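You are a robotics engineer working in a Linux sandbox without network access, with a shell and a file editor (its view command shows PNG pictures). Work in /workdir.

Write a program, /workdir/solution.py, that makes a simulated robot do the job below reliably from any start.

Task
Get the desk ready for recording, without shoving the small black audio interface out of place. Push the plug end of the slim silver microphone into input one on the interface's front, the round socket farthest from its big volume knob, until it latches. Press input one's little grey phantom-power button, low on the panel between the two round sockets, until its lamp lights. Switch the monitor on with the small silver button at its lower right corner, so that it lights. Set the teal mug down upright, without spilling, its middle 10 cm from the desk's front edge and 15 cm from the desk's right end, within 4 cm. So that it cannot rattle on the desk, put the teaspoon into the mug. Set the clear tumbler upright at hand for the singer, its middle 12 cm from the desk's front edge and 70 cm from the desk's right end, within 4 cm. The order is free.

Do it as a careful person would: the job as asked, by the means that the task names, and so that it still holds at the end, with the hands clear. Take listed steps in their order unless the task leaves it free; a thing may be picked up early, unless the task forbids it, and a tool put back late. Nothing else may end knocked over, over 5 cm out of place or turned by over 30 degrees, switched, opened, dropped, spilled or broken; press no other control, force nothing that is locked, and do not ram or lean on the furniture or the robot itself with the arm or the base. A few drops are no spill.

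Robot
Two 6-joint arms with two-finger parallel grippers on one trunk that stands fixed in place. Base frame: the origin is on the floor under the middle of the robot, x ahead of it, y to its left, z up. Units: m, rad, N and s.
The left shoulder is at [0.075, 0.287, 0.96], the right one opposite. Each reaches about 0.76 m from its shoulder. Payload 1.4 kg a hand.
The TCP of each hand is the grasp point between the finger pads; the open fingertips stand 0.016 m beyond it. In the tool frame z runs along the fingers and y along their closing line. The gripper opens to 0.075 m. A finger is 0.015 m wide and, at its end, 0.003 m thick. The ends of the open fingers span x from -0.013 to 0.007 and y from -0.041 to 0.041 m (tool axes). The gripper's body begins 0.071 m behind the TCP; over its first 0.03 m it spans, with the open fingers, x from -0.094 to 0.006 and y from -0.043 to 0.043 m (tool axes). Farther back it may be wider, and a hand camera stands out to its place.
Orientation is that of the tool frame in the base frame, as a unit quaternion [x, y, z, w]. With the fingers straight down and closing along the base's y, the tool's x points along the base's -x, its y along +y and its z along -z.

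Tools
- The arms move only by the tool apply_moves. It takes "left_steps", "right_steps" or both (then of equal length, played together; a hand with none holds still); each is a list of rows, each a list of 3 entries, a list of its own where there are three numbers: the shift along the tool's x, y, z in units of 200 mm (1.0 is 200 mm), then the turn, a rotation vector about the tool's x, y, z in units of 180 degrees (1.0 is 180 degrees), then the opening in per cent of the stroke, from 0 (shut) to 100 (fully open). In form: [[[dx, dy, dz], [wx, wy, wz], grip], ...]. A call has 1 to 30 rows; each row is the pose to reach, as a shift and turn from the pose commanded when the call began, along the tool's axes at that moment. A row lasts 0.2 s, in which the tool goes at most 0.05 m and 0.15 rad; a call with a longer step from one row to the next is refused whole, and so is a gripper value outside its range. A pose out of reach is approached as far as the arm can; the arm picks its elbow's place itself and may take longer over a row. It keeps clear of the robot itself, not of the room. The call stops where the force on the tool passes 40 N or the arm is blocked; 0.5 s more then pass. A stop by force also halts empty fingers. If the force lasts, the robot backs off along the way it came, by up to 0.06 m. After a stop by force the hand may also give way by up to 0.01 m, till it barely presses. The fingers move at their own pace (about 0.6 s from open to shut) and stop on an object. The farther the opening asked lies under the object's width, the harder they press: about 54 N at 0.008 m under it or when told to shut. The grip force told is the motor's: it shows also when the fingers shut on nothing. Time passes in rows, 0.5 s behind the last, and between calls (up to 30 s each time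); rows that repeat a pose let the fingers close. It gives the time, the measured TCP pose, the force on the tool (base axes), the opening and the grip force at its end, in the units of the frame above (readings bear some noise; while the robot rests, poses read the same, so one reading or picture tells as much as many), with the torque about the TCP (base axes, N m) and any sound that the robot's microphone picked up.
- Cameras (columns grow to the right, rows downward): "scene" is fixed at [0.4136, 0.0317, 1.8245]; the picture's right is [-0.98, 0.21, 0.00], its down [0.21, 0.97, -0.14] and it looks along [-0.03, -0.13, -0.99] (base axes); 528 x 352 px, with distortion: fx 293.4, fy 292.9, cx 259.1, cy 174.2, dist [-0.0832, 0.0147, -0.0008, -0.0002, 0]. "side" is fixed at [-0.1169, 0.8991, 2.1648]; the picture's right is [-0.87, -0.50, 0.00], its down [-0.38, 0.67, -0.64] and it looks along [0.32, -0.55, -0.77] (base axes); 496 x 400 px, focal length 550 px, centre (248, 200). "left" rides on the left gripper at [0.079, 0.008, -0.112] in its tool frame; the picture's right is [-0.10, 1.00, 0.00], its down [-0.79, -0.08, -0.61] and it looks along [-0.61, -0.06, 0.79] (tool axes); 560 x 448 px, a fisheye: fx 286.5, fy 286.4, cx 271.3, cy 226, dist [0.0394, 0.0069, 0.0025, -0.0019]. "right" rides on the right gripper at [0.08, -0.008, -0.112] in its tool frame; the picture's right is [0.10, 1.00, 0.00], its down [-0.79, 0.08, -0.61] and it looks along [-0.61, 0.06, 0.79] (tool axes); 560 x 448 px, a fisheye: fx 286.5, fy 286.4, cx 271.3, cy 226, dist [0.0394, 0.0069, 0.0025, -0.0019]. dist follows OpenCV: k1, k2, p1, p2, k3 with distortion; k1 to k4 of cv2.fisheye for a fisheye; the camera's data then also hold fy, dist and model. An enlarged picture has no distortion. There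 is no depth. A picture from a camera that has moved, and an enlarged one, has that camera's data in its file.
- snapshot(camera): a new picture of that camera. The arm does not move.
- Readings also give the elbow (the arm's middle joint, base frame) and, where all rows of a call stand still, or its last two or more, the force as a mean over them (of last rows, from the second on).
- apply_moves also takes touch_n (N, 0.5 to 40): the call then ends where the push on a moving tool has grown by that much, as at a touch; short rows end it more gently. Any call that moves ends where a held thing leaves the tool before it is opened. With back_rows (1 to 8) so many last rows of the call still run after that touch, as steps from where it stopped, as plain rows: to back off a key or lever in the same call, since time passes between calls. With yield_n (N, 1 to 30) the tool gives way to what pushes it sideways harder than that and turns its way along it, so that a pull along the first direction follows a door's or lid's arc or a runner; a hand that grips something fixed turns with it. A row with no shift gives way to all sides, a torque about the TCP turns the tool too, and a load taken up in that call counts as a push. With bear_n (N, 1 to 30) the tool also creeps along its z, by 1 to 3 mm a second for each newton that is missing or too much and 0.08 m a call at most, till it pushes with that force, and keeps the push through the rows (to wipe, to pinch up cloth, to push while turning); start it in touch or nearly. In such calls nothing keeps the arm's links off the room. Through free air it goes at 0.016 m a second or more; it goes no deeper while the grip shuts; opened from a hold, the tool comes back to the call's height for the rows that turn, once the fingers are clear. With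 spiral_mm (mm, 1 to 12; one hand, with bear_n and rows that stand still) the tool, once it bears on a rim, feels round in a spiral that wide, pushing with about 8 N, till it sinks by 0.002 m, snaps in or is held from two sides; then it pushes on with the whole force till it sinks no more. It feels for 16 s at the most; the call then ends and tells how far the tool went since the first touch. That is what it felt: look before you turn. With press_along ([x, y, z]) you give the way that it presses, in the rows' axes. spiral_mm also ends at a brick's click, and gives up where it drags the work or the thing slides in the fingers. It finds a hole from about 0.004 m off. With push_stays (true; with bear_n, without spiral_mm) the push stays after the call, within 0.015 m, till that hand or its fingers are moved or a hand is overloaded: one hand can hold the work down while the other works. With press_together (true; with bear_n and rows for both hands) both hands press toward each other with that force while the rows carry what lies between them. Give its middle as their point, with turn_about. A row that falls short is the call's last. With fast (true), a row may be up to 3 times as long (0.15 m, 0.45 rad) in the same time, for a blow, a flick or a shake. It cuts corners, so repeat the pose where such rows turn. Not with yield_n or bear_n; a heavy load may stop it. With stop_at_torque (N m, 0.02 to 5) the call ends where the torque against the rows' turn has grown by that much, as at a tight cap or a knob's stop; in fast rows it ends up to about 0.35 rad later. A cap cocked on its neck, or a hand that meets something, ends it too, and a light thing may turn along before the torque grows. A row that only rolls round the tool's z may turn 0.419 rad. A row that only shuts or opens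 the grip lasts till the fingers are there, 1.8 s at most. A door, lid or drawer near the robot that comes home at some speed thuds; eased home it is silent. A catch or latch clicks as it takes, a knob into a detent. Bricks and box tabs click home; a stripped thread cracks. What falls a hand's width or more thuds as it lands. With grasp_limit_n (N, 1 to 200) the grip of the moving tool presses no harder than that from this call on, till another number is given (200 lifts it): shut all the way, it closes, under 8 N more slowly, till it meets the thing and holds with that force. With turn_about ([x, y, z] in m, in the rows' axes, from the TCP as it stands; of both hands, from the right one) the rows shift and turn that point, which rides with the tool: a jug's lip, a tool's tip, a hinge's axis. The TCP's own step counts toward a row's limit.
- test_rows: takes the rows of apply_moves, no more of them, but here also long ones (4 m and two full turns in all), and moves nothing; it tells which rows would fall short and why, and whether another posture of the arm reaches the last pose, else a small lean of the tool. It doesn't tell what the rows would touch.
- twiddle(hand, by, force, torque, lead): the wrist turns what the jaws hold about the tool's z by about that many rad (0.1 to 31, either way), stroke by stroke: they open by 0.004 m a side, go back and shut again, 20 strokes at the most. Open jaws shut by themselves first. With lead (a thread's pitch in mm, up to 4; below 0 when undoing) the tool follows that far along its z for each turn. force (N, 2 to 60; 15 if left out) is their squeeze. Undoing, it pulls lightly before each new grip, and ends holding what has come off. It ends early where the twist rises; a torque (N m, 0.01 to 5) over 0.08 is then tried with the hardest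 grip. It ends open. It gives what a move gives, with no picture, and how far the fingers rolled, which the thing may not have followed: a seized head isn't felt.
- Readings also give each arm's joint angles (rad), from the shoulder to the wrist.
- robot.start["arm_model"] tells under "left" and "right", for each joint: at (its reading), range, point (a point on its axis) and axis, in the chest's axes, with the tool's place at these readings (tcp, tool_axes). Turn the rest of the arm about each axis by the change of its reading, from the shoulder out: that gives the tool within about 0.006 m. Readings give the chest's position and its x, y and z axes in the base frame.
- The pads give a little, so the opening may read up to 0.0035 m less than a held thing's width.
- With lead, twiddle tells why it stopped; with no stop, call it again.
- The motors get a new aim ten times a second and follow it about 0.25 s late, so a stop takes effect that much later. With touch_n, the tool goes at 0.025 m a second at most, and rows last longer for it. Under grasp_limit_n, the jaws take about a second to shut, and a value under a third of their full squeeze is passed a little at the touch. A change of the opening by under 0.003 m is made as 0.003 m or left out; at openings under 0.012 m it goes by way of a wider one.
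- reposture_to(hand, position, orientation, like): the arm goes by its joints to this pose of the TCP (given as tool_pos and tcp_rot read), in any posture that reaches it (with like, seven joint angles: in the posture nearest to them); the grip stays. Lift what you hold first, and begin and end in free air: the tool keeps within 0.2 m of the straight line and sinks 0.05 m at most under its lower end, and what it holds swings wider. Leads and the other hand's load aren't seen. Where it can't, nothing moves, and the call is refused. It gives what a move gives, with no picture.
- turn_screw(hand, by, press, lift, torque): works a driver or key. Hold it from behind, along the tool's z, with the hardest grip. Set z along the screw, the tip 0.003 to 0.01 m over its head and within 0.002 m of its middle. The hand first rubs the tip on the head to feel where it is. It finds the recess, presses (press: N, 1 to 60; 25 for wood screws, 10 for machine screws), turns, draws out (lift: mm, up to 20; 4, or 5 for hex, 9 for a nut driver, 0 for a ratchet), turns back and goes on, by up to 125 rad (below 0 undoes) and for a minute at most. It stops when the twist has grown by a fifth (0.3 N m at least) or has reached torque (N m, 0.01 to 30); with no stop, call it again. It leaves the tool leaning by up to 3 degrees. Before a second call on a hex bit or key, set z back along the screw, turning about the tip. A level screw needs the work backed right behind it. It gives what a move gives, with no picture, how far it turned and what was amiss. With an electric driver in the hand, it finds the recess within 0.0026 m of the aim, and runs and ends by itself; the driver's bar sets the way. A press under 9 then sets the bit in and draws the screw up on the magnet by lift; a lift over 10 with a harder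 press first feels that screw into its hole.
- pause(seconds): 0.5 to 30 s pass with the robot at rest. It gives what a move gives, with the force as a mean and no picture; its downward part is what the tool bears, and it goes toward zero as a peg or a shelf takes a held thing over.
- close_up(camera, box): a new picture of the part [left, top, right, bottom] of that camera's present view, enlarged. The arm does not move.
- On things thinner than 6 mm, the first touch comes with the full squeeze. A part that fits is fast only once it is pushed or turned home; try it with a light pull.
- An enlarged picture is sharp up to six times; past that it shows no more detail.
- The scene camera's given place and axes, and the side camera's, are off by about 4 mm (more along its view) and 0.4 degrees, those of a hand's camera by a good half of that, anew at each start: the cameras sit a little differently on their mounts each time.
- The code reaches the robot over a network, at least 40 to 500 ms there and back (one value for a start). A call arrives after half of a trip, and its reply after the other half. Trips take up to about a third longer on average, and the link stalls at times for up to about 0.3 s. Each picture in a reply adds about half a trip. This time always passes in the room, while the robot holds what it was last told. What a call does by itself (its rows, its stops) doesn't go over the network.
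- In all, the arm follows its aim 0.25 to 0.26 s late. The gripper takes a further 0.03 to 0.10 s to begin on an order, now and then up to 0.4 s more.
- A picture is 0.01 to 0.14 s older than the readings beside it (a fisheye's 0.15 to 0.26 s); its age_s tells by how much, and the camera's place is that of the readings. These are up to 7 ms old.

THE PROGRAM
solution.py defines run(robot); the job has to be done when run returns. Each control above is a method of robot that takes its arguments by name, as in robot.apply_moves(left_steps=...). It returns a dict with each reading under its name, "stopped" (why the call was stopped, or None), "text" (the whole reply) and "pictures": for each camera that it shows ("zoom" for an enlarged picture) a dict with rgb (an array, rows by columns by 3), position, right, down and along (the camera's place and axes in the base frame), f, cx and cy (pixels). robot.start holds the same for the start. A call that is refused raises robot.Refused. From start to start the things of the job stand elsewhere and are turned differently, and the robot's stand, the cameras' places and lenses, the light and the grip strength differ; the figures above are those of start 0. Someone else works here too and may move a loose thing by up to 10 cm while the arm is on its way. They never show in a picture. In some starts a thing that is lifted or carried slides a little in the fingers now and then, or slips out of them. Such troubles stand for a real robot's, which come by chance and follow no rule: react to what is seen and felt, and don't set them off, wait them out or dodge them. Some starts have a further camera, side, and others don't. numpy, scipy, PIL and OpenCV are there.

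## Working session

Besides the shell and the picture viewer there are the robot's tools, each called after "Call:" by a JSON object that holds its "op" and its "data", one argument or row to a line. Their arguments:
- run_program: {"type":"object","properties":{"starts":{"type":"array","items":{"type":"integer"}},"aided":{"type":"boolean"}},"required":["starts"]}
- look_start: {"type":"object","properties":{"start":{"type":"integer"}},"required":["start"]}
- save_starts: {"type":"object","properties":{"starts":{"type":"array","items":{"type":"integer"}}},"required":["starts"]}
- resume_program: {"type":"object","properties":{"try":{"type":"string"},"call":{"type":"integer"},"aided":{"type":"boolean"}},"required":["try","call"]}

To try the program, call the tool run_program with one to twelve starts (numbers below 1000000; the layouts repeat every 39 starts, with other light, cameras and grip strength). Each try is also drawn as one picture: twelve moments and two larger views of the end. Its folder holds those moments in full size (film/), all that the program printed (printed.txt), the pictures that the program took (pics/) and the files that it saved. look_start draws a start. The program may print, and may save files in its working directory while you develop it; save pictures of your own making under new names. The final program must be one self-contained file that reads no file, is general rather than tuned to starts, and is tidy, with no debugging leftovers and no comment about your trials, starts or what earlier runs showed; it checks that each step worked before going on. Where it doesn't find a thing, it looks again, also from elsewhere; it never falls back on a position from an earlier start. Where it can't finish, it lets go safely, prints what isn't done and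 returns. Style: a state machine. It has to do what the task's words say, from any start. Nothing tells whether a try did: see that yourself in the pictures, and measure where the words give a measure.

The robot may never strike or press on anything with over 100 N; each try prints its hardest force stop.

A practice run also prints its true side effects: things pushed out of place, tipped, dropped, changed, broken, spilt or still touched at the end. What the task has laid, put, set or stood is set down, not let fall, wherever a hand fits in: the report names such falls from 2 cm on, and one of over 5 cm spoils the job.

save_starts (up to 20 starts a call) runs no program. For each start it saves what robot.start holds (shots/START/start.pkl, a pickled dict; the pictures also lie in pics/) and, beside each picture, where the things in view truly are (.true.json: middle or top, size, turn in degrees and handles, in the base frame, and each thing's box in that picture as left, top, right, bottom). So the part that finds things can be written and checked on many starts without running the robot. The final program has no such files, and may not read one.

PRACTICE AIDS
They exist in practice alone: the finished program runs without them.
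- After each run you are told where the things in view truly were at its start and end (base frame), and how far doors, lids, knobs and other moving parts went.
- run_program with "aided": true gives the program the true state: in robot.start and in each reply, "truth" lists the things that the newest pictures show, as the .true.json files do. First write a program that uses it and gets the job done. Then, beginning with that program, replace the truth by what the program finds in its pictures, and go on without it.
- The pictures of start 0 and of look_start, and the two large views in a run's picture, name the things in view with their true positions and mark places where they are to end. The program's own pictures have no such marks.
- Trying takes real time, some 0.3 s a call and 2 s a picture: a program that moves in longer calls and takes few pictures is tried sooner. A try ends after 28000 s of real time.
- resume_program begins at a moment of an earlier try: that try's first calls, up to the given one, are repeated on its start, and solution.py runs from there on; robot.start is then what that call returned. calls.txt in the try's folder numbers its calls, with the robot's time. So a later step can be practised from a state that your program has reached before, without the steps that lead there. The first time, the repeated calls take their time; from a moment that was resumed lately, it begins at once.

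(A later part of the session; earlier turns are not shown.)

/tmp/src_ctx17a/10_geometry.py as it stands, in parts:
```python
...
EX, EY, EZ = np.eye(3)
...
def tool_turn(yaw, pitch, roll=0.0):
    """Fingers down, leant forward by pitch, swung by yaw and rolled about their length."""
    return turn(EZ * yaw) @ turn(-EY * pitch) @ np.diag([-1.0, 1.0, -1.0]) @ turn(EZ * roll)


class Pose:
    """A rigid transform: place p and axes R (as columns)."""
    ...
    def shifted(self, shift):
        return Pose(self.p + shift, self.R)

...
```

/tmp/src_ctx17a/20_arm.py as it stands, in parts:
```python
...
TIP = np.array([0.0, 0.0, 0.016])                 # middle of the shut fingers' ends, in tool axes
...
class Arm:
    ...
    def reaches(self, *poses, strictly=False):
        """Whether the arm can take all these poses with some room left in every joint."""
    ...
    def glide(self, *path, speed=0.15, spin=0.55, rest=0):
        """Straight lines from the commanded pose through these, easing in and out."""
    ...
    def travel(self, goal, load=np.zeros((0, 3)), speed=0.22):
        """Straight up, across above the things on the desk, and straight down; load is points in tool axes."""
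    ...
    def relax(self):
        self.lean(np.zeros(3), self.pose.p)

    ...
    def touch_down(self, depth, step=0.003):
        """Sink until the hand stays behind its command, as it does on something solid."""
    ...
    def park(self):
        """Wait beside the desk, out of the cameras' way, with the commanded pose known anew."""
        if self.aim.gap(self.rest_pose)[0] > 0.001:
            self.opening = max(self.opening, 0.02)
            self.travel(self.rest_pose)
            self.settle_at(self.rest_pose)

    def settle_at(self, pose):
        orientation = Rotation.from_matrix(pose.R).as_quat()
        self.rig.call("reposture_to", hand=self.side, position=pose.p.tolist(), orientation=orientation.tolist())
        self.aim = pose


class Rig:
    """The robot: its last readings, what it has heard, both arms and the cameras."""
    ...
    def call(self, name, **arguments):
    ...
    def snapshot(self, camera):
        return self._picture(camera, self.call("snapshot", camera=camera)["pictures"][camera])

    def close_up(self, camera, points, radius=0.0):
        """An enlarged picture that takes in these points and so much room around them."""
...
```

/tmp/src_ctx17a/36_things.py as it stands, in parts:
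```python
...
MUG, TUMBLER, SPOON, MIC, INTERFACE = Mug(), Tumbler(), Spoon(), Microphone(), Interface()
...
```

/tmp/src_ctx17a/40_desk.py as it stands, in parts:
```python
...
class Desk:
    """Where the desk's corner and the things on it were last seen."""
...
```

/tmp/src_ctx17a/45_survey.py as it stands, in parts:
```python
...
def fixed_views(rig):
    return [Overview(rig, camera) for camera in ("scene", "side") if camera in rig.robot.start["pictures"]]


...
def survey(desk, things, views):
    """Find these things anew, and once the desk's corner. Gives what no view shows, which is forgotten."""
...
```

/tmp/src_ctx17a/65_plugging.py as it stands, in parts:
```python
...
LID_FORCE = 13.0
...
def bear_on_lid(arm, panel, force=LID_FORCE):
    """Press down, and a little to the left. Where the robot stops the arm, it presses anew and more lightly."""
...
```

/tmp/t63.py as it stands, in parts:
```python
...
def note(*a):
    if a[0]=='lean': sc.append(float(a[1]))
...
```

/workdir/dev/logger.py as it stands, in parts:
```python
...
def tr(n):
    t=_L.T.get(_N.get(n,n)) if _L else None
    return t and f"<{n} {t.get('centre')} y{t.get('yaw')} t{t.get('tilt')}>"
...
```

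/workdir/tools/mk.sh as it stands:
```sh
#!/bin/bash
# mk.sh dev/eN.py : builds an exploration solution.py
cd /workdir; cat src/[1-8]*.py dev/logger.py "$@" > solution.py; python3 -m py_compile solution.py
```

Call:
{"op": "run_program", "data": {
  "starts": [391,392,393,394,395,401,408,409,425,426,427,428]
}}

```text
start 391: the program ran to its end; ended at 396 s after 226 calls; force stops 0; side effects: phones plug was pushed out of place; picture: runs/071_start391/film.png
truly, at the start (base frame, m): audio interface middle [0.559, -0.111, 0.761], turned -79.0 degrees; mug middle [0.496, -0.325, 0.775], turned 83.0 degrees; desk front top [0.385, 0.2, 0.728], turned -90.0 degrees; teaspoon middle [0.347, -0.085, 0.735], turned -48.0 degrees; tumbler middle [0.448, 0.308, 0.774], turned -109.0 degrees; condenser microphone middle [0.332, 0.15, 0.738], turned -90.0 degrees; input two gain knob middle [0.487, -0.101, 0.78], turned to 0.0 degrees (shut 0.0, open 270.0); monitor mix knob middle [0.491, -0.119, 0.779], turned to 135.0 degrees (shut 0.0, open 270.0); input one gain knob middle [0.478, -0.058, 0.779], turned to 0.0 degrees (shut 0.0, open 270.0); main volume knob middle [0.502, -0.189, 0.776], turned to 45.0 degrees (shut 0.0, open 270.0); headphone volume knob middle [0.51, -0.217, 0.783], turned to 0.0 degrees (shut 0.0, open 270.0); headphone plug middle [0.515, -0.217, 0.755], turned -79.0 degrees; memory card middle [0.546, 0.132, 0.729], turned -78.0 degrees; enter key middle [0.584, 0.19, 0.736], slid to -0.0 (shut 0.0, open 0.002); right speaker power switch middle [0.72, -0.183, 1.109], turned to -11.0 degrees (shut -11.0, open 11.0); keypad point key middle [0.584, 0.208, 0.736], slid to -0.0 (shut 0.0, open 0.002)
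truly, at the end (base frame, m): audio interface middle [0.552, -0.111, 0.751], turned -81.0 degrees; mug middle [0.357, -0.311, 0.775], turned 87.0 degrees; desk front top [0.385, 0.2, 0.728], turned -90.0 degrees; teaspoon middle [0.37, -0.332, 0.795], turned 173.0 degrees; tumbler middle [0.378, 0.233, 0.774], turned -113.0 degrees; wireless mouse middle [0.39, 0.62, 0.752], turned -90.0 degrees
truly, parts that move: input two gain knob turns from 0 (shut) to 270 (open) degrees: 0 at the start, 0 to 0 on the way, 0 at the end; monitor mix knob turns from 0 (shut) to 270 (open) degrees: 135 at the start, 135 to 135 on the way, 135 at the end; input one gain knob turns from 0 (shut) to 270 (open) degrees: 0 at the start, 0 to 0 on the way, 0 at the end; main volume knob turns from 0 (shut) to 270 (open) degrees: 45 at the start, 45 to 45 on the way, 45 at the end; headphone volume knob turns from 0 (shut) to 270 (open) degrees: 0 at the start, 0 to 0 on the way, 0 at the end; enter key slides from 0 (shut) to 2 (open) mm: -0 at the start, -0 to -0 on the way, -0 at the end; right speaker power switch turns from -11 (shut) to 11 (open) degrees: -11 at the start, -11 to -11 on the way, -11 at the end; keypad point key slides from 0 (shut) to 2 (open) mm: -0 at the start, -0 to -0 on the way, -0 at the end
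The desk is ready for recording.

start 392: the program ran to its end; ended at 382 s after 210 calls; force stops 0; side effects: none; picture: runs/071_start392/film.png
truly, at the start (base frame, m): audio interface middle [0.605, -0.107, 0.761], turned -84.0 degrees; mug middle [0.557, -0.417, 0.775], turned -16.0 degrees; desk front top [0.435, 0.2, 0.728], turned -90.0 degrees; teaspoon middle [0.419, -0.235, 0.735], turned -77.0 degrees; tumbler middle [0.534, 0.169, 0.774], turned 1.0 degrees; condenser microphone middle [0.382, 0.15, 0.738], turned -90.0 degrees; monitor mix knob middle [0.537, -0.109, 0.78], turned to 135.0 degrees (shut 0.0, open 270.0); main volume knob middle [0.542, -0.179, 0.776], turned to 45.0 degrees (shut 0.0, open 270.0); headphone volume knob middle [0.547, -0.208, 0.783], turned to 0.0 degrees (shut 0.0, open 270.0); input two gain knob middle [0.534, -0.09, 0.781], turned to 0.0 degrees (shut 0.0, open 270.0); headphone plug middle [0.552, -0.208, 0.755], turned -84.0 degrees; input one gain knob middle [0.53, -0.047, 0.78], turned to 0.0 degrees (shut 0.0, open 270.0); memory card middle [0.596, 0.132, 0.729], turned -78.0 degrees
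truly, at the end (base frame, m): audio interface middle [0.599, -0.104, 0.763], turned -85.0 degrees; mug middle [0.406, -0.322, 0.775], turned -11.0 degrees; desk front top [0.435, 0.2, 0.728], turned -90.0 degrees; teaspoon middle [0.4, -0.315, 0.794], turned -171.0 degrees; tumbler middle [0.414, 0.229, 0.774], turned 2.0 degrees
truly, parts that move: monitor mix knob turns from 0 (shut) to 270 (open) degrees: 135 at the start, 135 to 135 on the way, 135 at the end; main volume knob turns from 0 (shut) to 270 (open) degrees: 45 at the start, 45 to 45 on the way, 45 at the end; headphone volume knob turns from 0 (shut) to 270 (open) degrees: 0 at the start, 0 to 0 on the way, 0 at the end; input two gain knob turns from 0 (shut) to 270 (open) degrees: 0 at the start, 0 to 0 on the way, 0 at the end; input one gain knob turns from 0 (shut) to 270 (open) degrees: 0 at the start, 0 to 0 on the way, 0 at the end; right speaker power switch turns from -11 (shut) to 11 (open) degrees: -11 at the start, -11 to -11 on the way, -11 at the end; metronome weight slides from 0 (shut) to 70 (open) mm: 35 at the start, 35 to 35 on the way, 35 at the end; metronome pendulum turns from 0 (shut) to 32 (open) degrees: 0 at the start, 0 to 0 on the way, 0 at the end
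The desk is ready for recording.

start 393: the program ran to its end; ended at 338 s after 227 calls; force stops 0; side effects: none; picture: runs/071_start393/film.png
truly, at the start (base frame, m): audio interface middle [0.555, -0.057, 0.761], turned -84.0 degrees; mug middle [0.483, -0.253, 0.775], turned -113.0 degrees; desk front top [0.385, 0.25, 0.728], turned -90.0 degrees; teaspoon middle [0.317, -0.22, 0.735], turned -112.0 degrees; tumbler middle [0.419, 0.319, 0.774], turned 52.0 degrees; condenser microphone middle [0.332, 0.2, 0.738], turned -90.0 degrees; input one gain knob middle [0.48, 0.003, 0.78], turned to 0.0 degrees (shut 0.0, open 270.0); monitor mix knob middle [0.487, -0.059, 0.78], turned to 135.0 degrees (shut 0.0, open 270.0); input two gain knob middle [0.484, -0.04, 0.781], turned to 0.0 degrees (shut 0.0, open 270.0); main volume knob middle [0.492, -0.129, 0.776], turned to 45.0 degrees (shut 0.0, open 270.0); headphone volume knob middle [0.497, -0.158, 0.783], turned to 0.0 degrees (shut 0.0, open 270.0); headphone plug middle [0.502, -0.158, 0.755], turned -84.0 degrees; memory card middle [0.546, 0.182, 0.729], turned -78.0 degrees; enter key middle [0.584, 0.24, 0.736], slid to -0.0 (shut 0.0, open 0.002); keypad point key middle [0.584, 0.258, 0.736], slid to -0.0 (shut 0.0, open 0.002); keypad equals key middle [0.603, 0.241, 0.738], slid to -0.0 (shut 0.0, open 0.002)
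truly, at the end (base frame, m): audio interface middle [0.55, -0.054, 0.763], turned -85.0 degrees; mug middle [0.347, -0.278, 0.775], turned -115.0 degrees; desk front top [0.385, 0.25, 0.728], turned -90.0 degrees; teaspoon middle [0.367, -0.26, 0.794], turned -166.0 degrees; tumbler middle [0.37, 0.28, 0.774], turned 54.0 degrees
truly, parts that move: input one gain knob turns from 0 (shut) to 270 (open) degrees: 0 at the start, 0 to 0 on the way, 0 at the end; monitor mix knob turns from 0 (shut) to 270 (open) degrees: 135 at the start, 135 to 135 on the way, 135 at the end; input two gain knob turns from 0 (shut) to 270 (open) degrees: 0 at the start, 0 to 0 on the way, 0 at the end; main volume knob turns from 0 (shut) to 270 (open) degrees: 45 at the start, 45 to 45 on the way, 45 at the end; headphone volume knob turns from 0 (shut) to 270 (open) degrees: 0 at the start, 0 to 0 on the way, 0 at the end; enter key slides from 0 (shut) to 2 (open) mm: -0 at the start, -0 to -0 on the way, -0 at the end; keypad point key slides from 0 (shut) to 2 (open) mm: -0 at the start, -0 to -0 on the way, -0 at the end; keypad equals key slides from 0 (shut) to 2 (open) mm: -0 at the start, -0 to -0 on the way, -0 at the end
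set_tumbler: the tumbler is not in sight
The desk is ready for recording.

start 394: the program ran to its end; ended at 472 s after 260 calls; force stops 0; side effects: none; picture: runs/071_start394/film.png
truly, at the start (base frame, m): audio interface middle [0.555, -0.057, 0.761], turned -84.0 degrees; mug middle [0.429, -0.234, 0.775], turned -149.0 degrees; desk front top [0.385, 0.25, 0.728], turned -90.0 degrees; teaspoon middle [0.315, -0.277, 0.735], turned 86.0 degrees; tumbler middle [0.484, 0.251, 0.774], turned -27.0 degrees; condenser microphone middle [0.332, 0.2, 0.738], turned -90.0 degrees; monitor mix knob middle [0.487, -0.059, 0.78], turned to 135.0 degrees (shut 0.0, open 270.0); input two gain knob middle [0.484, -0.04, 0.781], turned to 0.0 degrees (shut 0.0, open 270.0); input one gain knob middle [0.48, 0.003, 0.78], turned to 0.0 degrees (shut 0.0, open 270.0); main volume knob middle [0.492, -0.129, 0.776], turned to 45.0 degrees (shut 0.0, open 270.0); headphone volume knob middle [0.497, -0.158, 0.783], turned to 0.0 degrees (shut 0.0, open 270.0); headphone plug middle [0.502, -0.158, 0.755], turned -84.0 degrees; memory card middle [0.546, 0.182, 0.729], turned -78.0 degrees; enter key middle [0.584, 0.24, 0.736], slid to -0.0 (shut 0.0, open 0.002)
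truly, at the end (base frame, m): audio interface middle [0.551, -0.055, 0.763], turned -85.0 degrees; mug middle [0.335, -0.272, 0.775], turned -154.0 degrees; desk front top [0.385, 0.25, 0.728], turned -90.0 degrees; teaspoon middle [0.36, -0.267, 0.793], turned -175.0 degrees; tumbler middle [0.371, 0.276, 0.774], turned -29.0 degrees
truly, parts that move: monitor mix knob turns from 0 (shut) to 270 (open) degrees: 135 at the start, 135 to 135 on the way, 135 at the end; input two gain knob turns from 0 (shut) to 270 (open) degrees: 0 at the start, 0 to 0 on the way, 0 at the end; input one gain knob turns from 0 (shut) to 270 (open) degrees: 0 at the start, 0 to 0 on the way, 0 at the end; main volume knob turns from 0 (shut) to 270 (open) degrees: 45 at the start, 45 to 45 on the way, 45 at the end; headphone volume knob turns from 0 (shut) to 270 (open) degrees: 0 at the start, 0 to 0 on the way, 0 at the end; enter key slides from 0 (shut) to 2 (open) mm: -0 at the start, -0 to -0 on the way, -0 at the end; right speaker power switch turns from -11 (shut) to 11 (open) degrees: -11 at the start, -11 to -11 on the way, -11 at the end; metronome weight slides from 0 (shut) to 70 (open) mm: 35 at the start, 35 to 35 on the way, 35 at the end
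The desk is ready for recording.

start 395: the program ran to its end; ended at 337 s after 212 calls; force stops 0; side effects: none; picture: runs/071_start395/film.png
truly, at the start (base frame, m): audio interface middle [0.559, -0.061, 0.761], turned -79.0 degrees; mug middle [0.419, -0.274, 0.775], turned -62.0 degrees; desk front top [0.385, 0.25, 0.728], turned -90.0 degrees; teaspoon middle [0.413, -0.045, 0.735], turned -84.0 degrees; tumbler middle [0.533, 0.138, 0.775], turned 98.0 degrees; condenser microphone middle [0.332, 0.2, 0.738], turned -90.0 degrees; input one gain knob middle [0.478, -0.008, 0.779], turned to 0.0 degrees (shut 0.0, open 270.0); input two gain knob middle [0.487, -0.051, 0.78], turned to 0.0 degrees (shut 0.0, open 270.0); monitor mix knob middle [0.491, -0.069, 0.779], turned to 135.0 degrees (shut 0.0, open 270.0); main volume knob middle [0.503, -0.139, 0.776], turned to 45.0 degrees (shut 0.0, open 270.0); memory card middle [0.546, 0.182, 0.729], turned -78.0 degrees; headphone volume knob middle [0.51, -0.167, 0.783], turned to 0.0 degrees (shut 0.0, open 270.0); headphone plug middle [0.516, -0.167, 0.755], turned -79.0 degrees
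truly, at the end (base frame, m): audio interface middle [0.554, -0.059, 0.763], turned -79.0 degrees; mug middle [0.353, -0.28, 0.775], turned -65.0 degrees; desk front top [0.385, 0.25, 0.728], turned -90.0 degrees; teaspoon middle [0.36, -0.263, 0.795], turned -179.0 degrees; tumbler middle [0.364, 0.284, 0.774], turned 103.0 degrees
truly, parts that move: input one gain knob turns from 0 (shut) to 270 (open) degrees: 0 at the start, 0 to 0 on the way, 0 at the end; input two gain knob turns from 0 (shut) to 270 (open) degrees: 0 at the start, 0 to 0 on the way, 0 at the end; monitor mix knob turns from 0 (shut) to 270 (open) degrees: 135 at the start, 135 to 135 on the way, 135 at the end; main volume knob turns from 0 (shut) to 270 (open) degrees: 45 at the start, 45 to 45 on the way, 45 at the end; headphone volume knob turns from 0 (shut) to 270 (open) degrees: 0 at the start, 0 to 0 on the way, 0 at the end; monitor power button slides from 0 (shut) to 2 (open) mm: -0 at the start, -0 to 1.5 on the way, -0 at the end; input one phantom power button slides from 0 (shut) to 2 (open) mm: -0 at the start, -0 to 1.5 on the way, -0 at the end; right speaker power switch turns from -11 (shut) to 11 (open) degrees: -11 at the start, -11 to -11 on the way, -11 at the end
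The desk is ready for recording.

start 401: the program ran to its end; ended at 500 s after 257 calls; force stops 0; side effects: none; picture: runs/071_start401/film.png
truly, at the start (base frame, m): audio interface middle [0.655, -0.057, 0.761], turned -84.0 degrees; mug middle [0.424, -0.318, 0.775], turned 165.0 degrees; desk front top [0.485, 0.25, 0.728], turned -90.0 degrees; teaspoon middle [0.413, -0.222, 0.735], turned 11.0 degrees; tumbler middle [0.526, 0.374, 0.774], turned 73.0 degrees; condenser microphone middle [0.432, 0.2, 0.738], turned -90.0 degrees; monitor mix knob middle [0.587, -0.058, 0.78], turned to 135.0 degrees (shut 0.0, open 270.0); main volume knob middle [0.592, -0.129, 0.776], turned to 45.0 degrees (shut 0.0, open 270.0); headphone volume knob middle [0.597, -0.158, 0.783], turned to 0.0 degrees (shut 0.0, open 270.0); headphone plug middle [0.602, -0.158, 0.755], turned -84.0 degrees
truly, at the end (base frame, m): audio interface middle [0.65, -0.054, 0.763], turned -85.0 degrees; mug middle [0.445, -0.268, 0.775], turned 161.0 degrees; desk front top [0.485, 0.25, 0.728], turned -90.0 degrees; teaspoon middle [0.481, -0.27, 0.798], turned -168.0 degrees; tumbler middle [0.47, 0.277, 0.774], turned 74.0 degrees
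truly, parts that move: monitor mix knob turns from 0 (shut) to 270 (open) degrees: 135 at the start, 135 to 135 on the way, 135 at the end; main volume knob turns from 0 (shut) to 270 (open) degrees: 45 at the start, 45 to 45 on the way, 45 at the end; headphone volume knob turns from 0 (shut) to 270 (open) degrees: 0 at the start, 0 to 0 on the way, 0 at the end; monitor power button slides from 0 (shut) to 2 (open) mm: -0 at the start, -0 to 1.3 on the way, -0 at the end; right speaker power switch turns from -11 (shut) to 11 (open) degrees: -11 at the start, -11 to -11 on the way, -11 at the end; metronome weight slides from 0 (shut) to 70 (open) mm: 35 at the start, 35 to 35 on the way, 35 at the end; metronome pendulum turns from 0 (shut) to 32 (open) degrees: 0 at the start, 0 to 0 on the way, 0 at the end; metronome stop slide slides from 0 (shut) to 20 (open) mm: 0 at the start, 0 to 0 on the way, 0 at the end
put_spoon_in_mug: the right arm stopped early: stopped in row 4 (right hand): the held thing left the tool; the commanded pose is now the measured one
The desk is ready for recording.

start 408: the program ran to its end; ended at 531 s after 323 calls; force stops 0; side effects: none; picture: runs/071_start408/film.png
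truly, at the start (base frame, m): audio interface middle [0.605, -0.007, 0.761], turned -84.0 degrees; mug middle [0.433, -0.293, 0.775], turned -92.0 degrees; desk front top [0.435, 0.3, 0.728], turned -90.0 degrees; teaspoon middle [0.377, -0.151, 0.735], turned 154.0 degrees; tumbler middle [0.524, 0.33, 0.774], turned -156.0 degrees; condenser microphone middle [0.382, 0.25, 0.738], turned -90.0 degrees; input one gain knob middle [0.53, 0.053, 0.78], turned to 0.0 degrees (shut 0.0, open 270.0); input two gain knob middle [0.534, 0.01, 0.781], turned to 0.0 degrees (shut 0.0, open 270.0); monitor mix knob middle [0.537, -0.009, 0.78], turned to 135.0 degrees (shut 0.0, open 270.0); memory card middle [0.596, 0.232, 0.729], turned -78.0 degrees; main volume knob middle [0.542, -0.079, 0.776], turned to 45.0 degrees (shut 0.0, open 270.0)
truly, at the end (base frame, m): audio interface middle [0.6, -0.004, 0.763], turned -85.0 degrees; mug middle [0.393, -0.227, 0.775], turned -97.0 degrees; desk front top [0.435, 0.3, 0.728], turned -90.0 degrees; teaspoon middle [0.404, -0.207, 0.792], turned 176.0 degrees; tumbler middle [0.426, 0.329, 0.774], turned -160.0 degrees
truly, parts that move: input one gain knob turns from 0 (shut) to 270 (open) degrees: 0 at the start, 0 to 0 on the way, 0 at the end; input two gain knob turns from 0 (shut) to 270 (open) degrees: 0 at the start, 0 to 0 on the way, 0 at the end; monitor mix knob turns from 0 (shut) to 270 (open) degrees: 135 at the start, 135 to 135 on the way, 135 at the end; main volume knob turns from 0 (shut) to 270 (open) degrees: 45 at the start, 45 to 45 on the way, 45 at the end; monitor power button slides from 0 (shut) to 2 (open) mm: -0 at the start, -0 to 1.5 on the way, -0 at the end; input one phantom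 power button slides from 0 (shut) to 2 (open) mm: -0 at the start, -0 to 1.5 on the way, -0 at the end; headphone volume knob turns from 0 (shut) to 270 (open) degrees: 0 at the start, 0 to 0 on the way, 0 at the end; right speaker power switch turns from -11 (shut) to 11 (open) degrees: -11 at the start, -11 to -11 on the way, -11 at the end
put_spoon_in_mug: the teaspoon is not in sight
The desk is ready for recording.

start 409: the program ran to its end; ended at 475 s after 277 calls; force stops 0; side effects: none; picture: runs/071_start409/film.png
truly, at the start (base frame, m): audio interface middle [0.655, -0.057, 0.761], turned -84.0 degrees; mug middle [0.477, -0.313, 0.775], turned 1.0 degrees; desk front top [0.485, 0.25, 0.728], turned -90.0 degrees; teaspoon middle [0.471, -0.093, 0.735], turned -113.0 degrees; tumbler middle [0.594, 0.249, 0.774], turned -151.0 degrees; condenser microphone middle [0.432, 0.2, 0.738], turned -90.0 degrees; headphone volume knob middle [0.597, -0.158, 0.783], turned to 0.0 degrees (shut 0.0, open 270.0); main volume knob middle [0.592, -0.129, 0.776], turned to 45.0 degrees (shut 0.0, open 270.0); monitor mix knob middle [0.587, -0.059, 0.78], turned to 135.0 degrees (shut 0.0, open 270.0); input two gain knob middle [0.584, -0.04, 0.781], turned to 0.0 degrees (shut 0.0, open 270.0); headphone plug middle [0.602, -0.158, 0.755], turned -84.0 degrees; input one gain knob middle [0.58, 0.003, 0.78], turned to 0.0 degrees (shut 0.0, open 270.0)
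truly, at the end (base frame, m): audio interface middle [0.651, -0.055, 0.763], turned -85.0 degrees; mug middle [0.459, -0.265, 0.775], turned 6.0 degrees; desk front top [0.485, 0.25, 0.728], turned -90.0 degrees; teaspoon middle [0.453, -0.267, 0.793], turned -177.0 degrees; tumbler middle [0.466, 0.28, 0.774], turned -147.0 degrees
truly, parts that move: headphone volume knob turns from 0 (shut) to 270 (open) degrees: 0 at the start, 0 to 0 on the way, 0 at the end; main volume knob turns from 0 (shut) to 270 (open) degrees: 45 at the start, 45 to 45 on the way, 45 at the end; monitor mix knob turns from 0 (shut) to 270 (open) degrees: 135 at the start, 135 to 135 on the way, 135 at the end; input two gain knob turns from 0 (shut) to 270 (open) degrees: 0 at the start, 0 to 0 on the way, 0 at the end; input one gain knob turns from 0 (shut) to 270 (open) degrees: 0 at the start, 0 to 0 on the way, 0 at the end; input one phantom power button slides from 0 (shut) to 2 (open) mm: -0 at the start, -0 to 1.5 on the way, -0 at the end; input two phantom power button slides from 0 (shut) to 2 (open) mm: -0 at the start, -0 to -0 on the way, -0 at the end; right speaker power switch turns from -11 (shut) to 11 (open) degrees: -11 at the start, -11 to -11 on the way, -11 at the end
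put_spoon_in_mug: the teaspoon is not in sight
The desk is ready for recording.

start 425: the program ran to its end; ended at 404 s after 244 calls; force stops 0; side effects: none; picture: runs/071_start425/film.png
truly, at the start (base frame, m): audio interface middle [0.505, -0.057, 0.761], turned -84.0 degrees; mug middle [0.412, -0.357, 0.775], turned 86.0 degrees; desk front top [0.335, 0.25, 0.728], turned -90.0 degrees; teaspoon middle [0.251, -0.083, 0.735], turned -109.0 degrees; tumbler middle [0.405, 0.398, 0.774], turned 57.0 degrees; condenser microphone middle [0.282, 0.2, 0.738], turned -90.0 degrees; monitor mix knob middle [0.437, -0.059, 0.78], turned to 135.0 degrees (shut 0.0, open 270.0); input two gain knob middle [0.434, -0.04, 0.781], turned to 0.0 degrees (shut 0.0, open 270.0); main volume knob middle [0.442, -0.129, 0.776], turned to 45.0 degrees (shut 0.0, open 270.0); input one gain knob middle [0.43, 0.003, 0.78], turned to 0.0 degrees (shut 0.0, open 270.0); headphone volume knob middle [0.447, -0.158, 0.783], turned to 0.0 degrees (shut 0.0, open 270.0); headphone plug middle [0.452, -0.158, 0.755], turned -84.0 degrees; memory card middle [0.496, 0.182, 0.729], turned -78.0 degrees; enter key middle [0.534, 0.24, 0.736], slid to -0.0 (shut 0.0, open 0.002); keypad point key middle [0.534, 0.258, 0.736], slid to -0.0 (shut 0.0, open 0.002); keypad equals key middle [0.553, 0.241, 0.738], slid to -0.0 (shut 0.0, open 0.002)
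truly, at the end (base frame, m): audio interface middle [0.5, -0.054, 0.763], turned -85.0 degrees; mug middle [0.297, -0.254, 0.775], turned 87.0 degrees; desk front top [0.335, 0.25, 0.728], turned -90.0 degrees; teaspoon middle [0.313, -0.278, 0.796], turned 160.0 degrees; tumbler middle [0.327, 0.281, 0.774], turned 57.0 degrees; wireless mouse middle [0.34, 0.67, 0.752], turned -90.0 degrees; mouse pad middle [0.34, 0.67, 0.729], turned -90.0 degrees; right mouse button middle [0.369, 0.654, 0.762], slid to -0.0 (shut 0.0, open 0.001); scroll wheel middle [0.37, 0.67, 0.76], turned to 0.0 degrees (shut 0.0, open 360.0); left mouse button middle [0.369, 0.686, 0.762], slid to -0.0 (shut 0.0, open 0.001)
truly, parts that move: monitor mix knob turns from 0 (shut) to 270 (open) degrees: 135 at the start, 135 to 135 on the way, 135 at the end; input two gain knob turns from 0 (shut) to 270 (open) degrees: 0 at the start, 0 to 0 on the way, 0 at the end; main volume knob turns from 0 (shut) to 270 (open) degrees: 45 at the start, 45 to 45 on the way, 45 at the end; input one gain knob turns from 0 (shut) to 270 (open) degrees: 0 at the start, 0 to 0 on the way, 0 at the end; headphone volume knob turns from 0 (shut) to 270 (open) degrees: 0 at the start, 0 to 0 on the way, 0 at the end; enter key slides from 0 (shut) to 2 (open) mm: -0 at the start, -0 to -0 on the way, -0 at the end; keypad point key slides from 0 (shut) to 2 (open) mm: -0 at the start, -0 to -0 on the way, -0 at the end; keypad equals key slides from 0 (shut) to 2 (open) mm: -0 at the start, -0 to -0 on the way, -0 at the end
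The desk is ready for recording.

start 426: the program ran to its end; ended at 526 s after 298 calls; force stops 0; side effects: none; picture: runs/071_start426/film.png
truly, at the start (base frame, m): audio interface middle [0.559, -0.061, 0.761], turned -79.0 degrees; mug middle [0.463, -0.336, 0.775], turned 85.0 degrees; desk front top [0.385, 0.25, 0.728], turned -90.0 degrees; teaspoon middle [0.4, -0.167, 0.735], turned 102.0 degrees; tumbler middle [0.538, 0.131, 0.774], turned -130.0 degrees; condenser microphone middle [0.332, 0.2, 0.738], turned -90.0 degrees; headphone volume knob middle [0.51, -0.167, 0.783], turned to 0.0 degrees (shut 0.0, open 270.0); main volume knob middle [0.503, -0.139, 0.776], turned to 45.0 degrees (shut 0.0, open 270.0); monitor mix knob middle [0.491, -0.069, 0.779], turned to 135.0 degrees (shut 0.0, open 270.0); input two gain knob middle [0.487, -0.051, 0.78], turned to 0.0 degrees (shut 0.0, open 270.0); headphone plug middle [0.515, -0.167, 0.755], turned -79.0 degrees; input one gain knob middle [0.478, -0.008, 0.779], turned to 0.0 degrees (shut 0.0, open 270.0); memory card middle [0.546, 0.182, 0.729], turned -78.0 degrees; right speaker power switch middle [0.72, -0.133, 1.109], turned to -11.0 degrees (shut -11.0, open 11.0); enter key middle [0.584, 0.24, 0.736], slid to -0.0 (shut 0.0, open 0.002)
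truly, at the end (base frame, m): audio interface middle [0.554, -0.059, 0.763], turned -80.0 degrees; mug middle [0.355, -0.261, 0.775], turned 85.0 degrees; desk front top [0.385, 0.25, 0.728], turned -90.0 degrees; teaspoon middle [0.374, -0.283, 0.798], turned 164.0 degrees; tumbler middle [0.376, 0.274, 0.774], turned -134.0 degrees; wireless mouse middle [0.39, 0.67, 0.752], turned -90.0 degrees
truly, parts that move: headphone volume knob turns from 0 (shut) to 270 (open) degrees: 0 at the start, 0 to 0 on the way, 0 at the end; main volume knob turns from 0 (shut) to 270 (open) degrees: 45 at the start, 45 to 45 on the way, 45 at the end; monitor mix knob turns from 0 (shut) to 270 (open) degrees: 135 at the start, 135 to 135 on the way, 135 at the end; input two gain knob turns from 0 (shut) to 270 (open) degrees: 0 at the start, 0 to 0 on the way, 0 at the end; input one gain knob turns from 0 (shut) to 270 (open) degrees: 0 at the start, 0 to 0 on the way, 0 at the end; right speaker power switch turns from -11 (shut) to 11 (open) degrees: -11 at the start, -11 to -11 on the way, -11 at the end; enter key slides from 0 (shut) to 2 (open) mm: -0 at the start, -0 to -0 on the way, -0 at the end; metronome weight slides from 0 (shut) to 70 (open) mm: 35 at the start, 35 to 35 on the way, 35 at the end
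put_spoon_in_mug: the right arm stopped early: stopped in row 10 (right hand): the held thing left the tool; the commanded pose is now the measured one
The desk is ready for recording.

start 427: the program ran to its end; ended at 354 s after 226 calls; force stops 0; side effects: none; picture: runs/071_start427/film.png
truly, at the start (base frame, m): audio interface middle [0.555, -0.007, 0.761], turned -84.0 degrees; mug middle [0.483, -0.299, 0.775], turned 27.0 degrees; desk front top [0.385, 0.3, 0.728], turned -90.0 degrees; teaspoon middle [0.357, -0.148, 0.735], turned -23.0 degrees; tumbler middle [0.496, 0.41, 0.774], turned -156.0 degrees; condenser microphone middle [0.332, 0.25, 0.738], turned -90.0 degrees; headphone volume knob middle [0.497, -0.108, 0.783], turned to 0.0 degrees (shut 0.0, open 270.0); main volume knob middle [0.492, -0.079, 0.776], turned to 45.0 degrees (shut 0.0, open 270.0); input one gain knob middle [0.48, 0.053, 0.78], turned to 0.0 degrees (shut 0.0, open 270.0); headphone plug middle [0.502, -0.108, 0.755], turned -84.0 degrees; monitor mix knob middle [0.487, -0.009, 0.78], turned to 135.0 degrees (shut 0.0, open 270.0); input two gain knob middle [0.484, 0.01, 0.781], turned to 0.0 degrees (shut 0.0, open 270.0); memory card middle [0.546, 0.232, 0.729], turned -78.0 degrees; enter key middle [0.584, 0.29, 0.736], slid to -0.0 (shut 0.0, open 0.002); right speaker power switch middle [0.72, -0.083, 1.109], turned to -11.0 degrees (shut -11.0, open 11.0); keypad point key middle [0.584, 0.308, 0.736], slid to -0.0 (shut 0.0, open 0.002)
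truly, at the end (base frame, m): audio interface middle [0.55, -0.005, 0.763], turned -85.0 degrees; mug middle [0.36, -0.218, 0.775], turned 28.0 degrees; desk front top [0.385, 0.3, 0.728], turned -90.0 degrees; teaspoon middle [0.359, -0.228, 0.795], turned -171.0 degrees; tumbler middle [0.37, 0.332, 0.774], turned -154.0 degrees
truly, parts that move: headphone volume knob turns from 0 (shut) to 270 (open) degrees: 0 at the start, 0 to 0 on the way, 0 at the end; main volume knob turns from 0 (shut) to 270 (open) degrees: 45 at the start, 45 to 45 on the way, 45 at the end; input one gain knob turns from 0 (shut) to 270 (open) degrees: 0 at the start, 0 to 0 on the way, 0 at the end; monitor mix knob turns from 0 (shut) to 270 (open) degrees: 135 at the start, 135 to 135 on the way, 135 at the end; input two gain knob turns from 0 (shut) to 270 (open) degrees: 0 at the start, 0 to 0 on the way, 0 at the end; enter key slides from 0 (shut) to 2 (open) mm: -0 at the start, -0 to -0 on the way, -0 at the end; right speaker power switch turns from -11 (shut) to 11 (open) degrees: -11 at the start, -11 to -11 on the way, -11 at the end; keypad point key slides from 0 (shut) to 2 (open) mm: -0 at the start, -0 to -0 on the way, -0 at the end
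set_tumbler: the tumbler has slipped in the hand
The desk is ready for recording.

start 428: the program ran to its end; ended at 463 s after 220 calls; force stops 0; side effects: none; picture: runs/071_start428/film.png
truly, at the start (base frame, m): audio interface middle [0.605, -0.107, 0.761], turned -84.0 degrees; mug middle [0.537, -0.366, 0.775], turned -134.0 degrees; desk front top [0.435, 0.2, 0.728], turned -90.0 degrees; teaspoon middle [0.389, -0.328, 0.735], turned 71.0 degrees; tumbler middle [0.534, 0.347, 0.774], turned 164.0 degrees; condenser microphone middle [0.382, 0.15, 0.738], turned -90.0 degrees; monitor mix knob middle [0.537, -0.109, 0.78], turned to 135.0 degrees (shut 0.0, open 270.0); input two gain knob middle [0.534, -0.09, 0.781], turned to 0.0 degrees (shut 0.0, open 270.0); input one gain knob middle [0.53, -0.047, 0.78], turned to 0.0 degrees (shut 0.0, open 270.0); main volume knob middle [0.542, -0.179, 0.776], turned to 45.0 degrees (shut 0.0, open 270.0); headphone volume knob middle [0.547, -0.208, 0.783], turned to 0.0 degrees (shut 0.0, open 270.0); headphone plug middle [0.552, -0.208, 0.755], turned -84.0 degrees; memory card middle [0.596, 0.132, 0.729], turned -78.0 degrees
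truly, at the end (base frame, m): audio interface middle [0.6, -0.104, 0.763], turned -85.0 degrees; mug middle [0.391, -0.321, 0.775], turned -137.0 degrees; desk front top [0.435, 0.2, 0.728], turned -90.0 degrees; teaspoon middle [0.423, -0.311, 0.797], turned 163.0 degrees; tumbler middle [0.431, 0.237, 0.774], turned 159.0 degrees
truly, parts that move: monitor mix knob turns from 0 (shut) to 270 (open) degrees: 135 at the start, 135 to 135 on the way, 135 at the end; input two gain knob turns from 0 (shut) to 270 (open) degrees: 0 at the start, 0 to 0 on the way, 0 at the end; input one gain knob turns from 0 (shut) to 270 (open) degrees: 0 at the start, 0 to 0 on the way, 0 at the end; main volume knob turns from 0 (shut) to 270 (open) degrees: 45 at the start, 45 to 45 on the way, 45 at the end; headphone volume knob turns from 0 (shut) to 270 (open) degrees: 0 at the start, 0 to 0 on the way, 0 at the end; right speaker power switch turns from -11 (shut) to 11 (open) degrees: -11 at the start, -11 to -11 on the way, -11 at the end; metronome weight slides from 0 (shut) to 70 (open) mm: 35 at the start, 35 to 35 on the way, 35 at the end; metronome pendulum turns from 0 (shut) to 32 (open) degrees: 0 at the start, 0 to 0 on the way, 0 at the end
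The desk is ready for recording.
```

```bash
cd /workdir; ls runs/071_start391 runs/071_start391/film; sed -n '1,3p;120,150p' runs/071_start391/calls.txt | cut -c1-220; grep -il "click\|snap" runs/071_start391/* 2>/dev/null
```

```text
runs/071_start391:
calls.txt
film
film.png
pics
printed.txt
solution.py

runs/071_start391/film:
00_0s.png
01_22s.png
02_52s.png
03_71s.png
04_92s.png
05_116s.png
06_149s.png
07_183s.png
08_231s.png
09_271s.png
10_343s.png
11_396s.png
1 0.8 s reposture_to
2 1.8 s reposture_to
3 6.9 s apply_moves
120 205.3 s apply_moves
121 206.7 s apply_moves
122 209.0 s apply_moves
123 210.4 s apply_moves
124 212.8 s apply_moves
125 214.1 s apply_moves
126 216.5 s apply_moves
127 218.2 s apply_moves
128 221.0 s apply_moves
129 222.6 s apply_moves
130 224.7 s apply_moves
131 226.9 s apply_moves
132 231.1 s apply_moves
133 233.2 s apply_moves
134 233.4 s close_up
135 237.6 s apply_moves
136 237.9 s close_up
137 240.9 s apply_moves
138 242.3 s apply_moves
139 243.6 s apply_moves
140 245.2 s apply_moves
141 245.4 s close_up
142 249.5 s apply_moves
143 249.7 s close_up
144 252.7 s apply_moves
145 252.9 s close_up
146 254.7 s apply_moves
147 257.1 s apply_moves
148 258.4 s apply_moves
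149 260.8 s apply_moves
150 261.0 s close_up
runs/071_start391/calls.txt
runs/071_start391/solution.py
```

View /workdir/runs/071_start391/film.png

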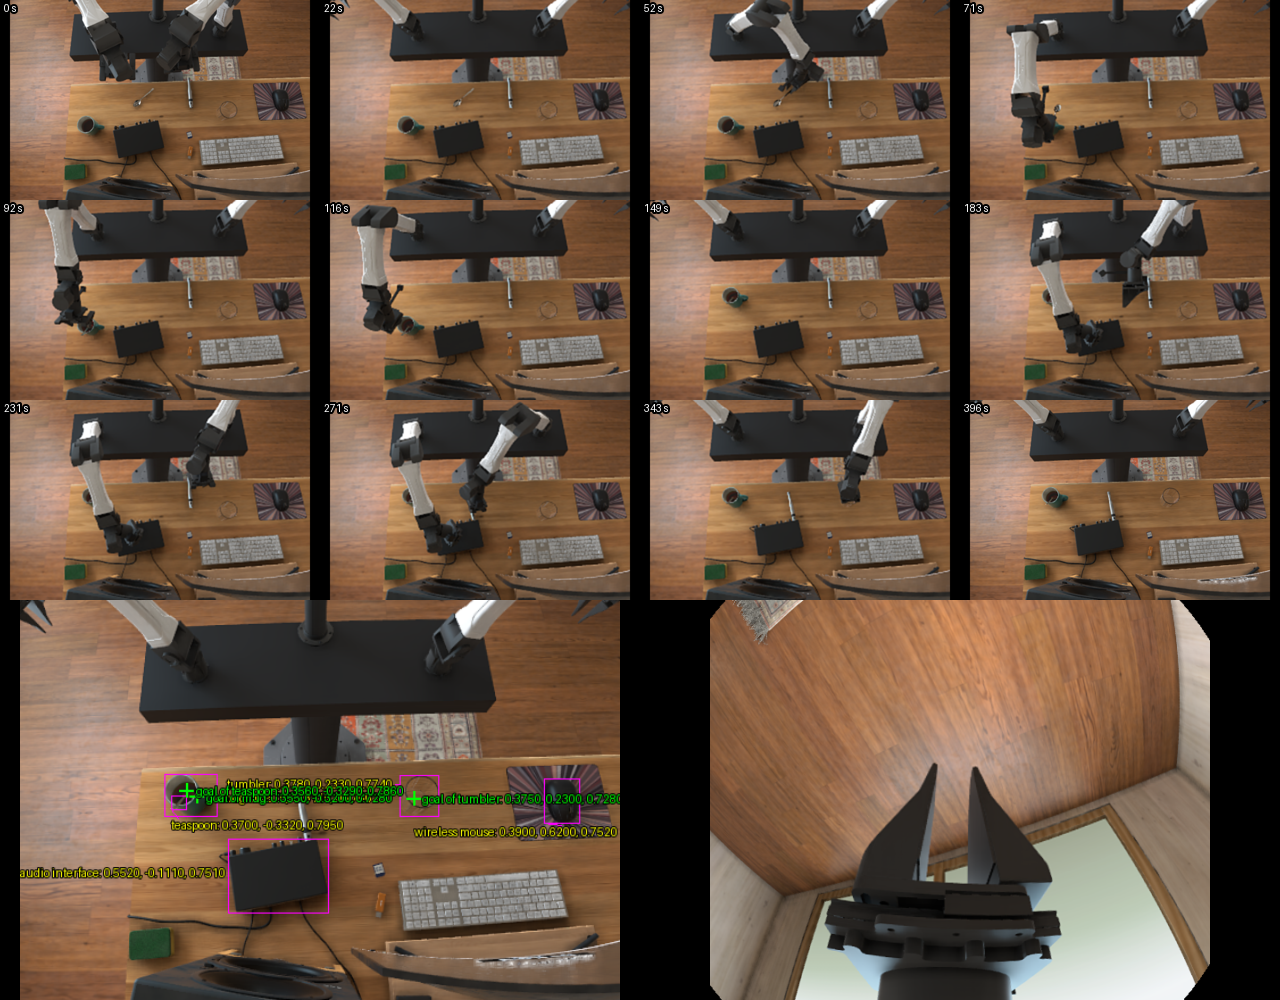

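```bash
cd /workdir
grep -i "click\|snap" runs/071_start391/calls.txt | head -5; cat > /tmp/t76.py <<'E'
import pickle,glob,numpy as np,os
np.set_printoptions(precision=1,suppress=True,linewidth=200)
for d in sorted(glob.glob('/workdir/runs/06[4689]_*')+glob.glob('/workdir/runs/070_*')):
    if not os.path.exists(d+'/log.pkl'): continue
    L=pickle.load(open(d+'/log.pkl','rb'))
    idx=[i for i,(n,k,r) in enumerate(L) if 'bear_on_lid' in r.get('by',[])]
    if not idx: continue
    i0=idx[1] if len(idx)>1 else idx[0]
    P=[];T=[];B=[]
    for i in range(i0,len(L)):
        n,k,r=L[i]
        if i>i0 and 'right_steps' in k and 'bear_on_lid' not in r.get('by',[]): break
        if 'right_tool_pos' in r: P.append(r['right_tool_pos']);T.append(r['time']);B.append((i,[b for b in r['by'][2:7] if b not in('glide','aim_joints','play')][:3]))
    P=(np.array(P)-P[0])*1e3; T=np.array(T)-T[0]
    j=np.where(P[:,2]<-4)[0]
    print(d[-12:],'hold %.0f s'%T[-1],'last',P[-1] if not len(j) else P[j[0]-1],'' if not len(j) else ('COLLAPSE',round(T[j[0]-1]),round(T[j[0]]),P[j[0]],B[j[0]]))
E
python3 /tmp/t76.py
```

```text
51 86.6 s snapshot
s/064_start0 hold 617 s last [-1.1  4.  -1.4] ('COLLAPSE', 517, 522, array([-5.5, -1.4, -8.4]), (312, ['stroke', 'main', 'run']))
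s/064_start1 hold 518 s last [-5.   3.2 -2.4] 
/064_start10 hold 520 s last [-2.4  1.5 -2.5] ('COLLAPSE', 431, 434, array([-6.3, -2.7, -8.1]), (294, ['run_up', 'line_up', 'again']))
/064_start11 hold 608 s last [-3.4  3.6 -1.5] ('COLLAPSE', 124, 128, array([-15.6,  -5.4, -23.4]), (101, ['stroke', 'main', 'run']))
/064_start18 hold 538 s last [-0.1  2.  -0.6] ('COLLAPSE', 59, 61, array([-5.4, -1.3, -7.4]), (72, ['run_up', 'line_up', 'again']))
s/064_start2 hold 660 s last [-7.5  5.3 -1.4] ('COLLAPSE', 194, 196, array([-10.6,   0.7,  -8.8]), (152, ['lean', 'stroke', 'main']))
/064_start28 hold 595 s last [-5.7  3.7 -3.1] 
/064_start30 hold 531 s last [ 1.   1.6 -0.7] ('COLLAPSE', 107, 108, array([-1.8, -2.6, -8.9]), (91, ['run_up', 'line_up', 'again']))
/064_start34 hold 518 s last [-4.7  4.1 -2.4] ('COLLAPSE', 354, 356, array([-5.5,  0. , -8.9]), (245, ['run_up', 'line_up', 'again']))
s/064_start5 hold 518 s last [-4.   0.7 -3.2] ('COLLAPSE', 395, 396, array([-2.6, -3.4, -4.7]), (268, ['run_up', 'line_up', 'again']))
s/064_start6 hold 551 s last [-1.7  0.2 -2.4] 
s/064_start9 hold 814 s last [ 0.4  3.1 -0.7] ('COLLAPSE', 104, 106, array([-2.6, -2.6, -9.9]), (86, ['stroke', 'main', 'run']))
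s/066_start0 hold 602 s last [-4.2  4.5 -1.5] ('COLLAPSE', 404, 406, array([-5. , -1.9, -8.7]), (269, ['run_up', 'line_up', 'again']))
s/066_start1 hold 481 s last [-2.2  5.2 -1.2] 
/066_start24 hold 467 s last [-0.2  4.2 -1.1] 
/066_start27 hold 599 s last [-2.3  2.6 -0.7] ('COLLAPSE', 73, 75, array([-5.8, -1.4, -8.8]), (81, ['run_up', 'line_up', 'again']))
s/066_start3 hold 492 s last [-2.9  1.5 -2.4] ('COLLAPSE', 448, 449, array([-6.5, -3.1, -9. ]), (331, ['back', 'main', 'run']))
/066_start30 hold 570 s last [-0.1  3.2 -1.2] ('COLLAPSE', 332, 334, array([-4.5, -0.6, -8.8]), (232, ['run_up', 'line_up', 'again']))
s/066_start4 hold 620 s last [-3.3 -1.8 -3.8] ('COLLAPSE', 75, 77, array([-3. , -2.2, -4.7]), (72, ['back', 'main', 'run']))
s/066_start9 hold 708 s last [-1.2  2.6 -0.4] ('COLLAPSE', 180, 182, array([-7. , -2.7, -8.8]), (132, ['go', 'stroke', 'main']))
068_start312 hold 98 s last [-0.8  2.6 -0.4] ('COLLAPSE', 72, 74, array([-4.1, -1.6, -8.2]), (186, ['lean', 'enter', 'plug_microphone']))
068_start318 hold 75 s last [-0.1  2.1 -0.3] 
068_start319 hold 91 s last [-1.   3.5 -0.9] 
068_start320 hold 99 s last [-2.5  2.6 -0.7] 
068_start321 hold 124 s last [-0.1  2.9 -0.8] 
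068_start322 hold 110 s last [-1.3  3.5 -0.8] 
068_start324 hold 82 s last [ 0.3  2.6 -0.5] 
068_start325 hold 155 s last [-2.7  3.1 -1.4] ('COLLAPSE', 151, 153, array([-6.8, -0.5, -8.1]), (222, ['grip', 'plug_microphone', 'plug_in']))
068_start326 hold 82 s last [ 0.   2.5 -0.6] 
068_start327 hold 115 s last [-4.3  4.2 -1.2] 
068_start328 hold 88 s last [-2.6  3.6 -0.8] 
068_start329 hold 104 s last [-0.8  2.5 -0.5] 
069_start332 hold 77 s last [-2.9  2.8 -0.6] 
069_start333 hold 150 s last [-1.2  0.9  0. ] ('COLLAPSE', 21, 23, array([-5.1, -3.7, -9.3]), (188, ['press_phantom', 'switch_phantom_on', 'run']))
069_start335 hold 85 s last [-1.9  4.4 -0.7] 
069_start336 hold 89 s last [-2.   3.2 -0.9] 
069_start337 hold 129 s last [-0.3  2.  -0.8] 
069_start338 hold 72 s last [-1.3  2.5 -0.4] 
069_start339 hold 76 s last [-1.9  2.8 -0.9] 
069_start340 hold 76 s last [-0.2  2.5 -0.8] 
069_start341 hold 83 s last [-2.6  2.8 -0.5] 
069_start342 hold 94 s last [-4.1  2.6 -0.6] 
069_start343 hold 114 s last [-0.4  2.3 -0.4] 
069_start344 hold 252 s last [-3.3  4.2 -1.2] 
070_start333 hold 234 s last [-2.3  3.7 -0.6] 
070_start337 hold 175 s last [-3.3  4.4 -1.1] 
070_start347 hold 159 s last [-3.4  3.6 -0.8] 
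070_start348 hold 153 s last [-1.1  3.8 -0.5] 
070_start350 hold 120 s last [-0.1  3.8 -0.8] 
```

```bash
cd /workdir; cat > dev/e_cycle.py <<'E'
def main(robot):
    rig=Rig(robot); desk=Desk()
    for a in rig.arms.values(): a.settle_at(a.pose)
    for a in rig.arms.values(): a.park()
    survey(desk,(INTERFACE,),fixed_views(rig))
    arm,panel=rig.right,desk.panel()
    spot = panel([0.072, 0.0215, -0.035])
    turns = (tool_turn(*np.radians([yaw, 70 - 0.3 * yaw, 38])) for yaw in range(80, 35, -5))
    poses = (Pose(spot - R @ TIP, R) for R in turns)
    pose = next((pose for pose in poses if arm.reaches(pose.shifted([0.008, 0.008, 0.045]), pose)), None)
    arm.opening = 0.0
    arm.travel(pose.shifted(0.045 * EZ))
    z0=None
    for k in range(16):
        arm.glide(pose.shifted(0.03 * EZ), speed=0.03, rest=2)
        arm.touch_down(0.056, 0.004)
        t=(arm.pose(TIP) - spot) * 1e3
        for force in (3, LID_FORCE): bear_on_lid(arm, panel, force)
        h=(arm.pose(TIP) - spot) * 1e3
        rig.call('pause',seconds=25)
        e=(arm.pose(TIP) - spot) * 1e3
        z0=e[2] if z0 is None else z0
        arm.relax(); arm.glide(pose.shifted(0.045 * EZ), speed=0.05, rest=2)
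        if k%5==0 or e[2]<z0-5: rig.close_up('scene',panel([0.04,0,0]),0.15)
        note('cycle',k,t,h,e,tr('box') if k%5==0 or e[2]<z0-5 else '')
        if e[2]<z0-5: note('COLLAPSE',k); break
    arm.park()
    rig.snapshot('scene')
E
tools/mk.sh dev/e_cycle.py
```

```text
(no output)
```

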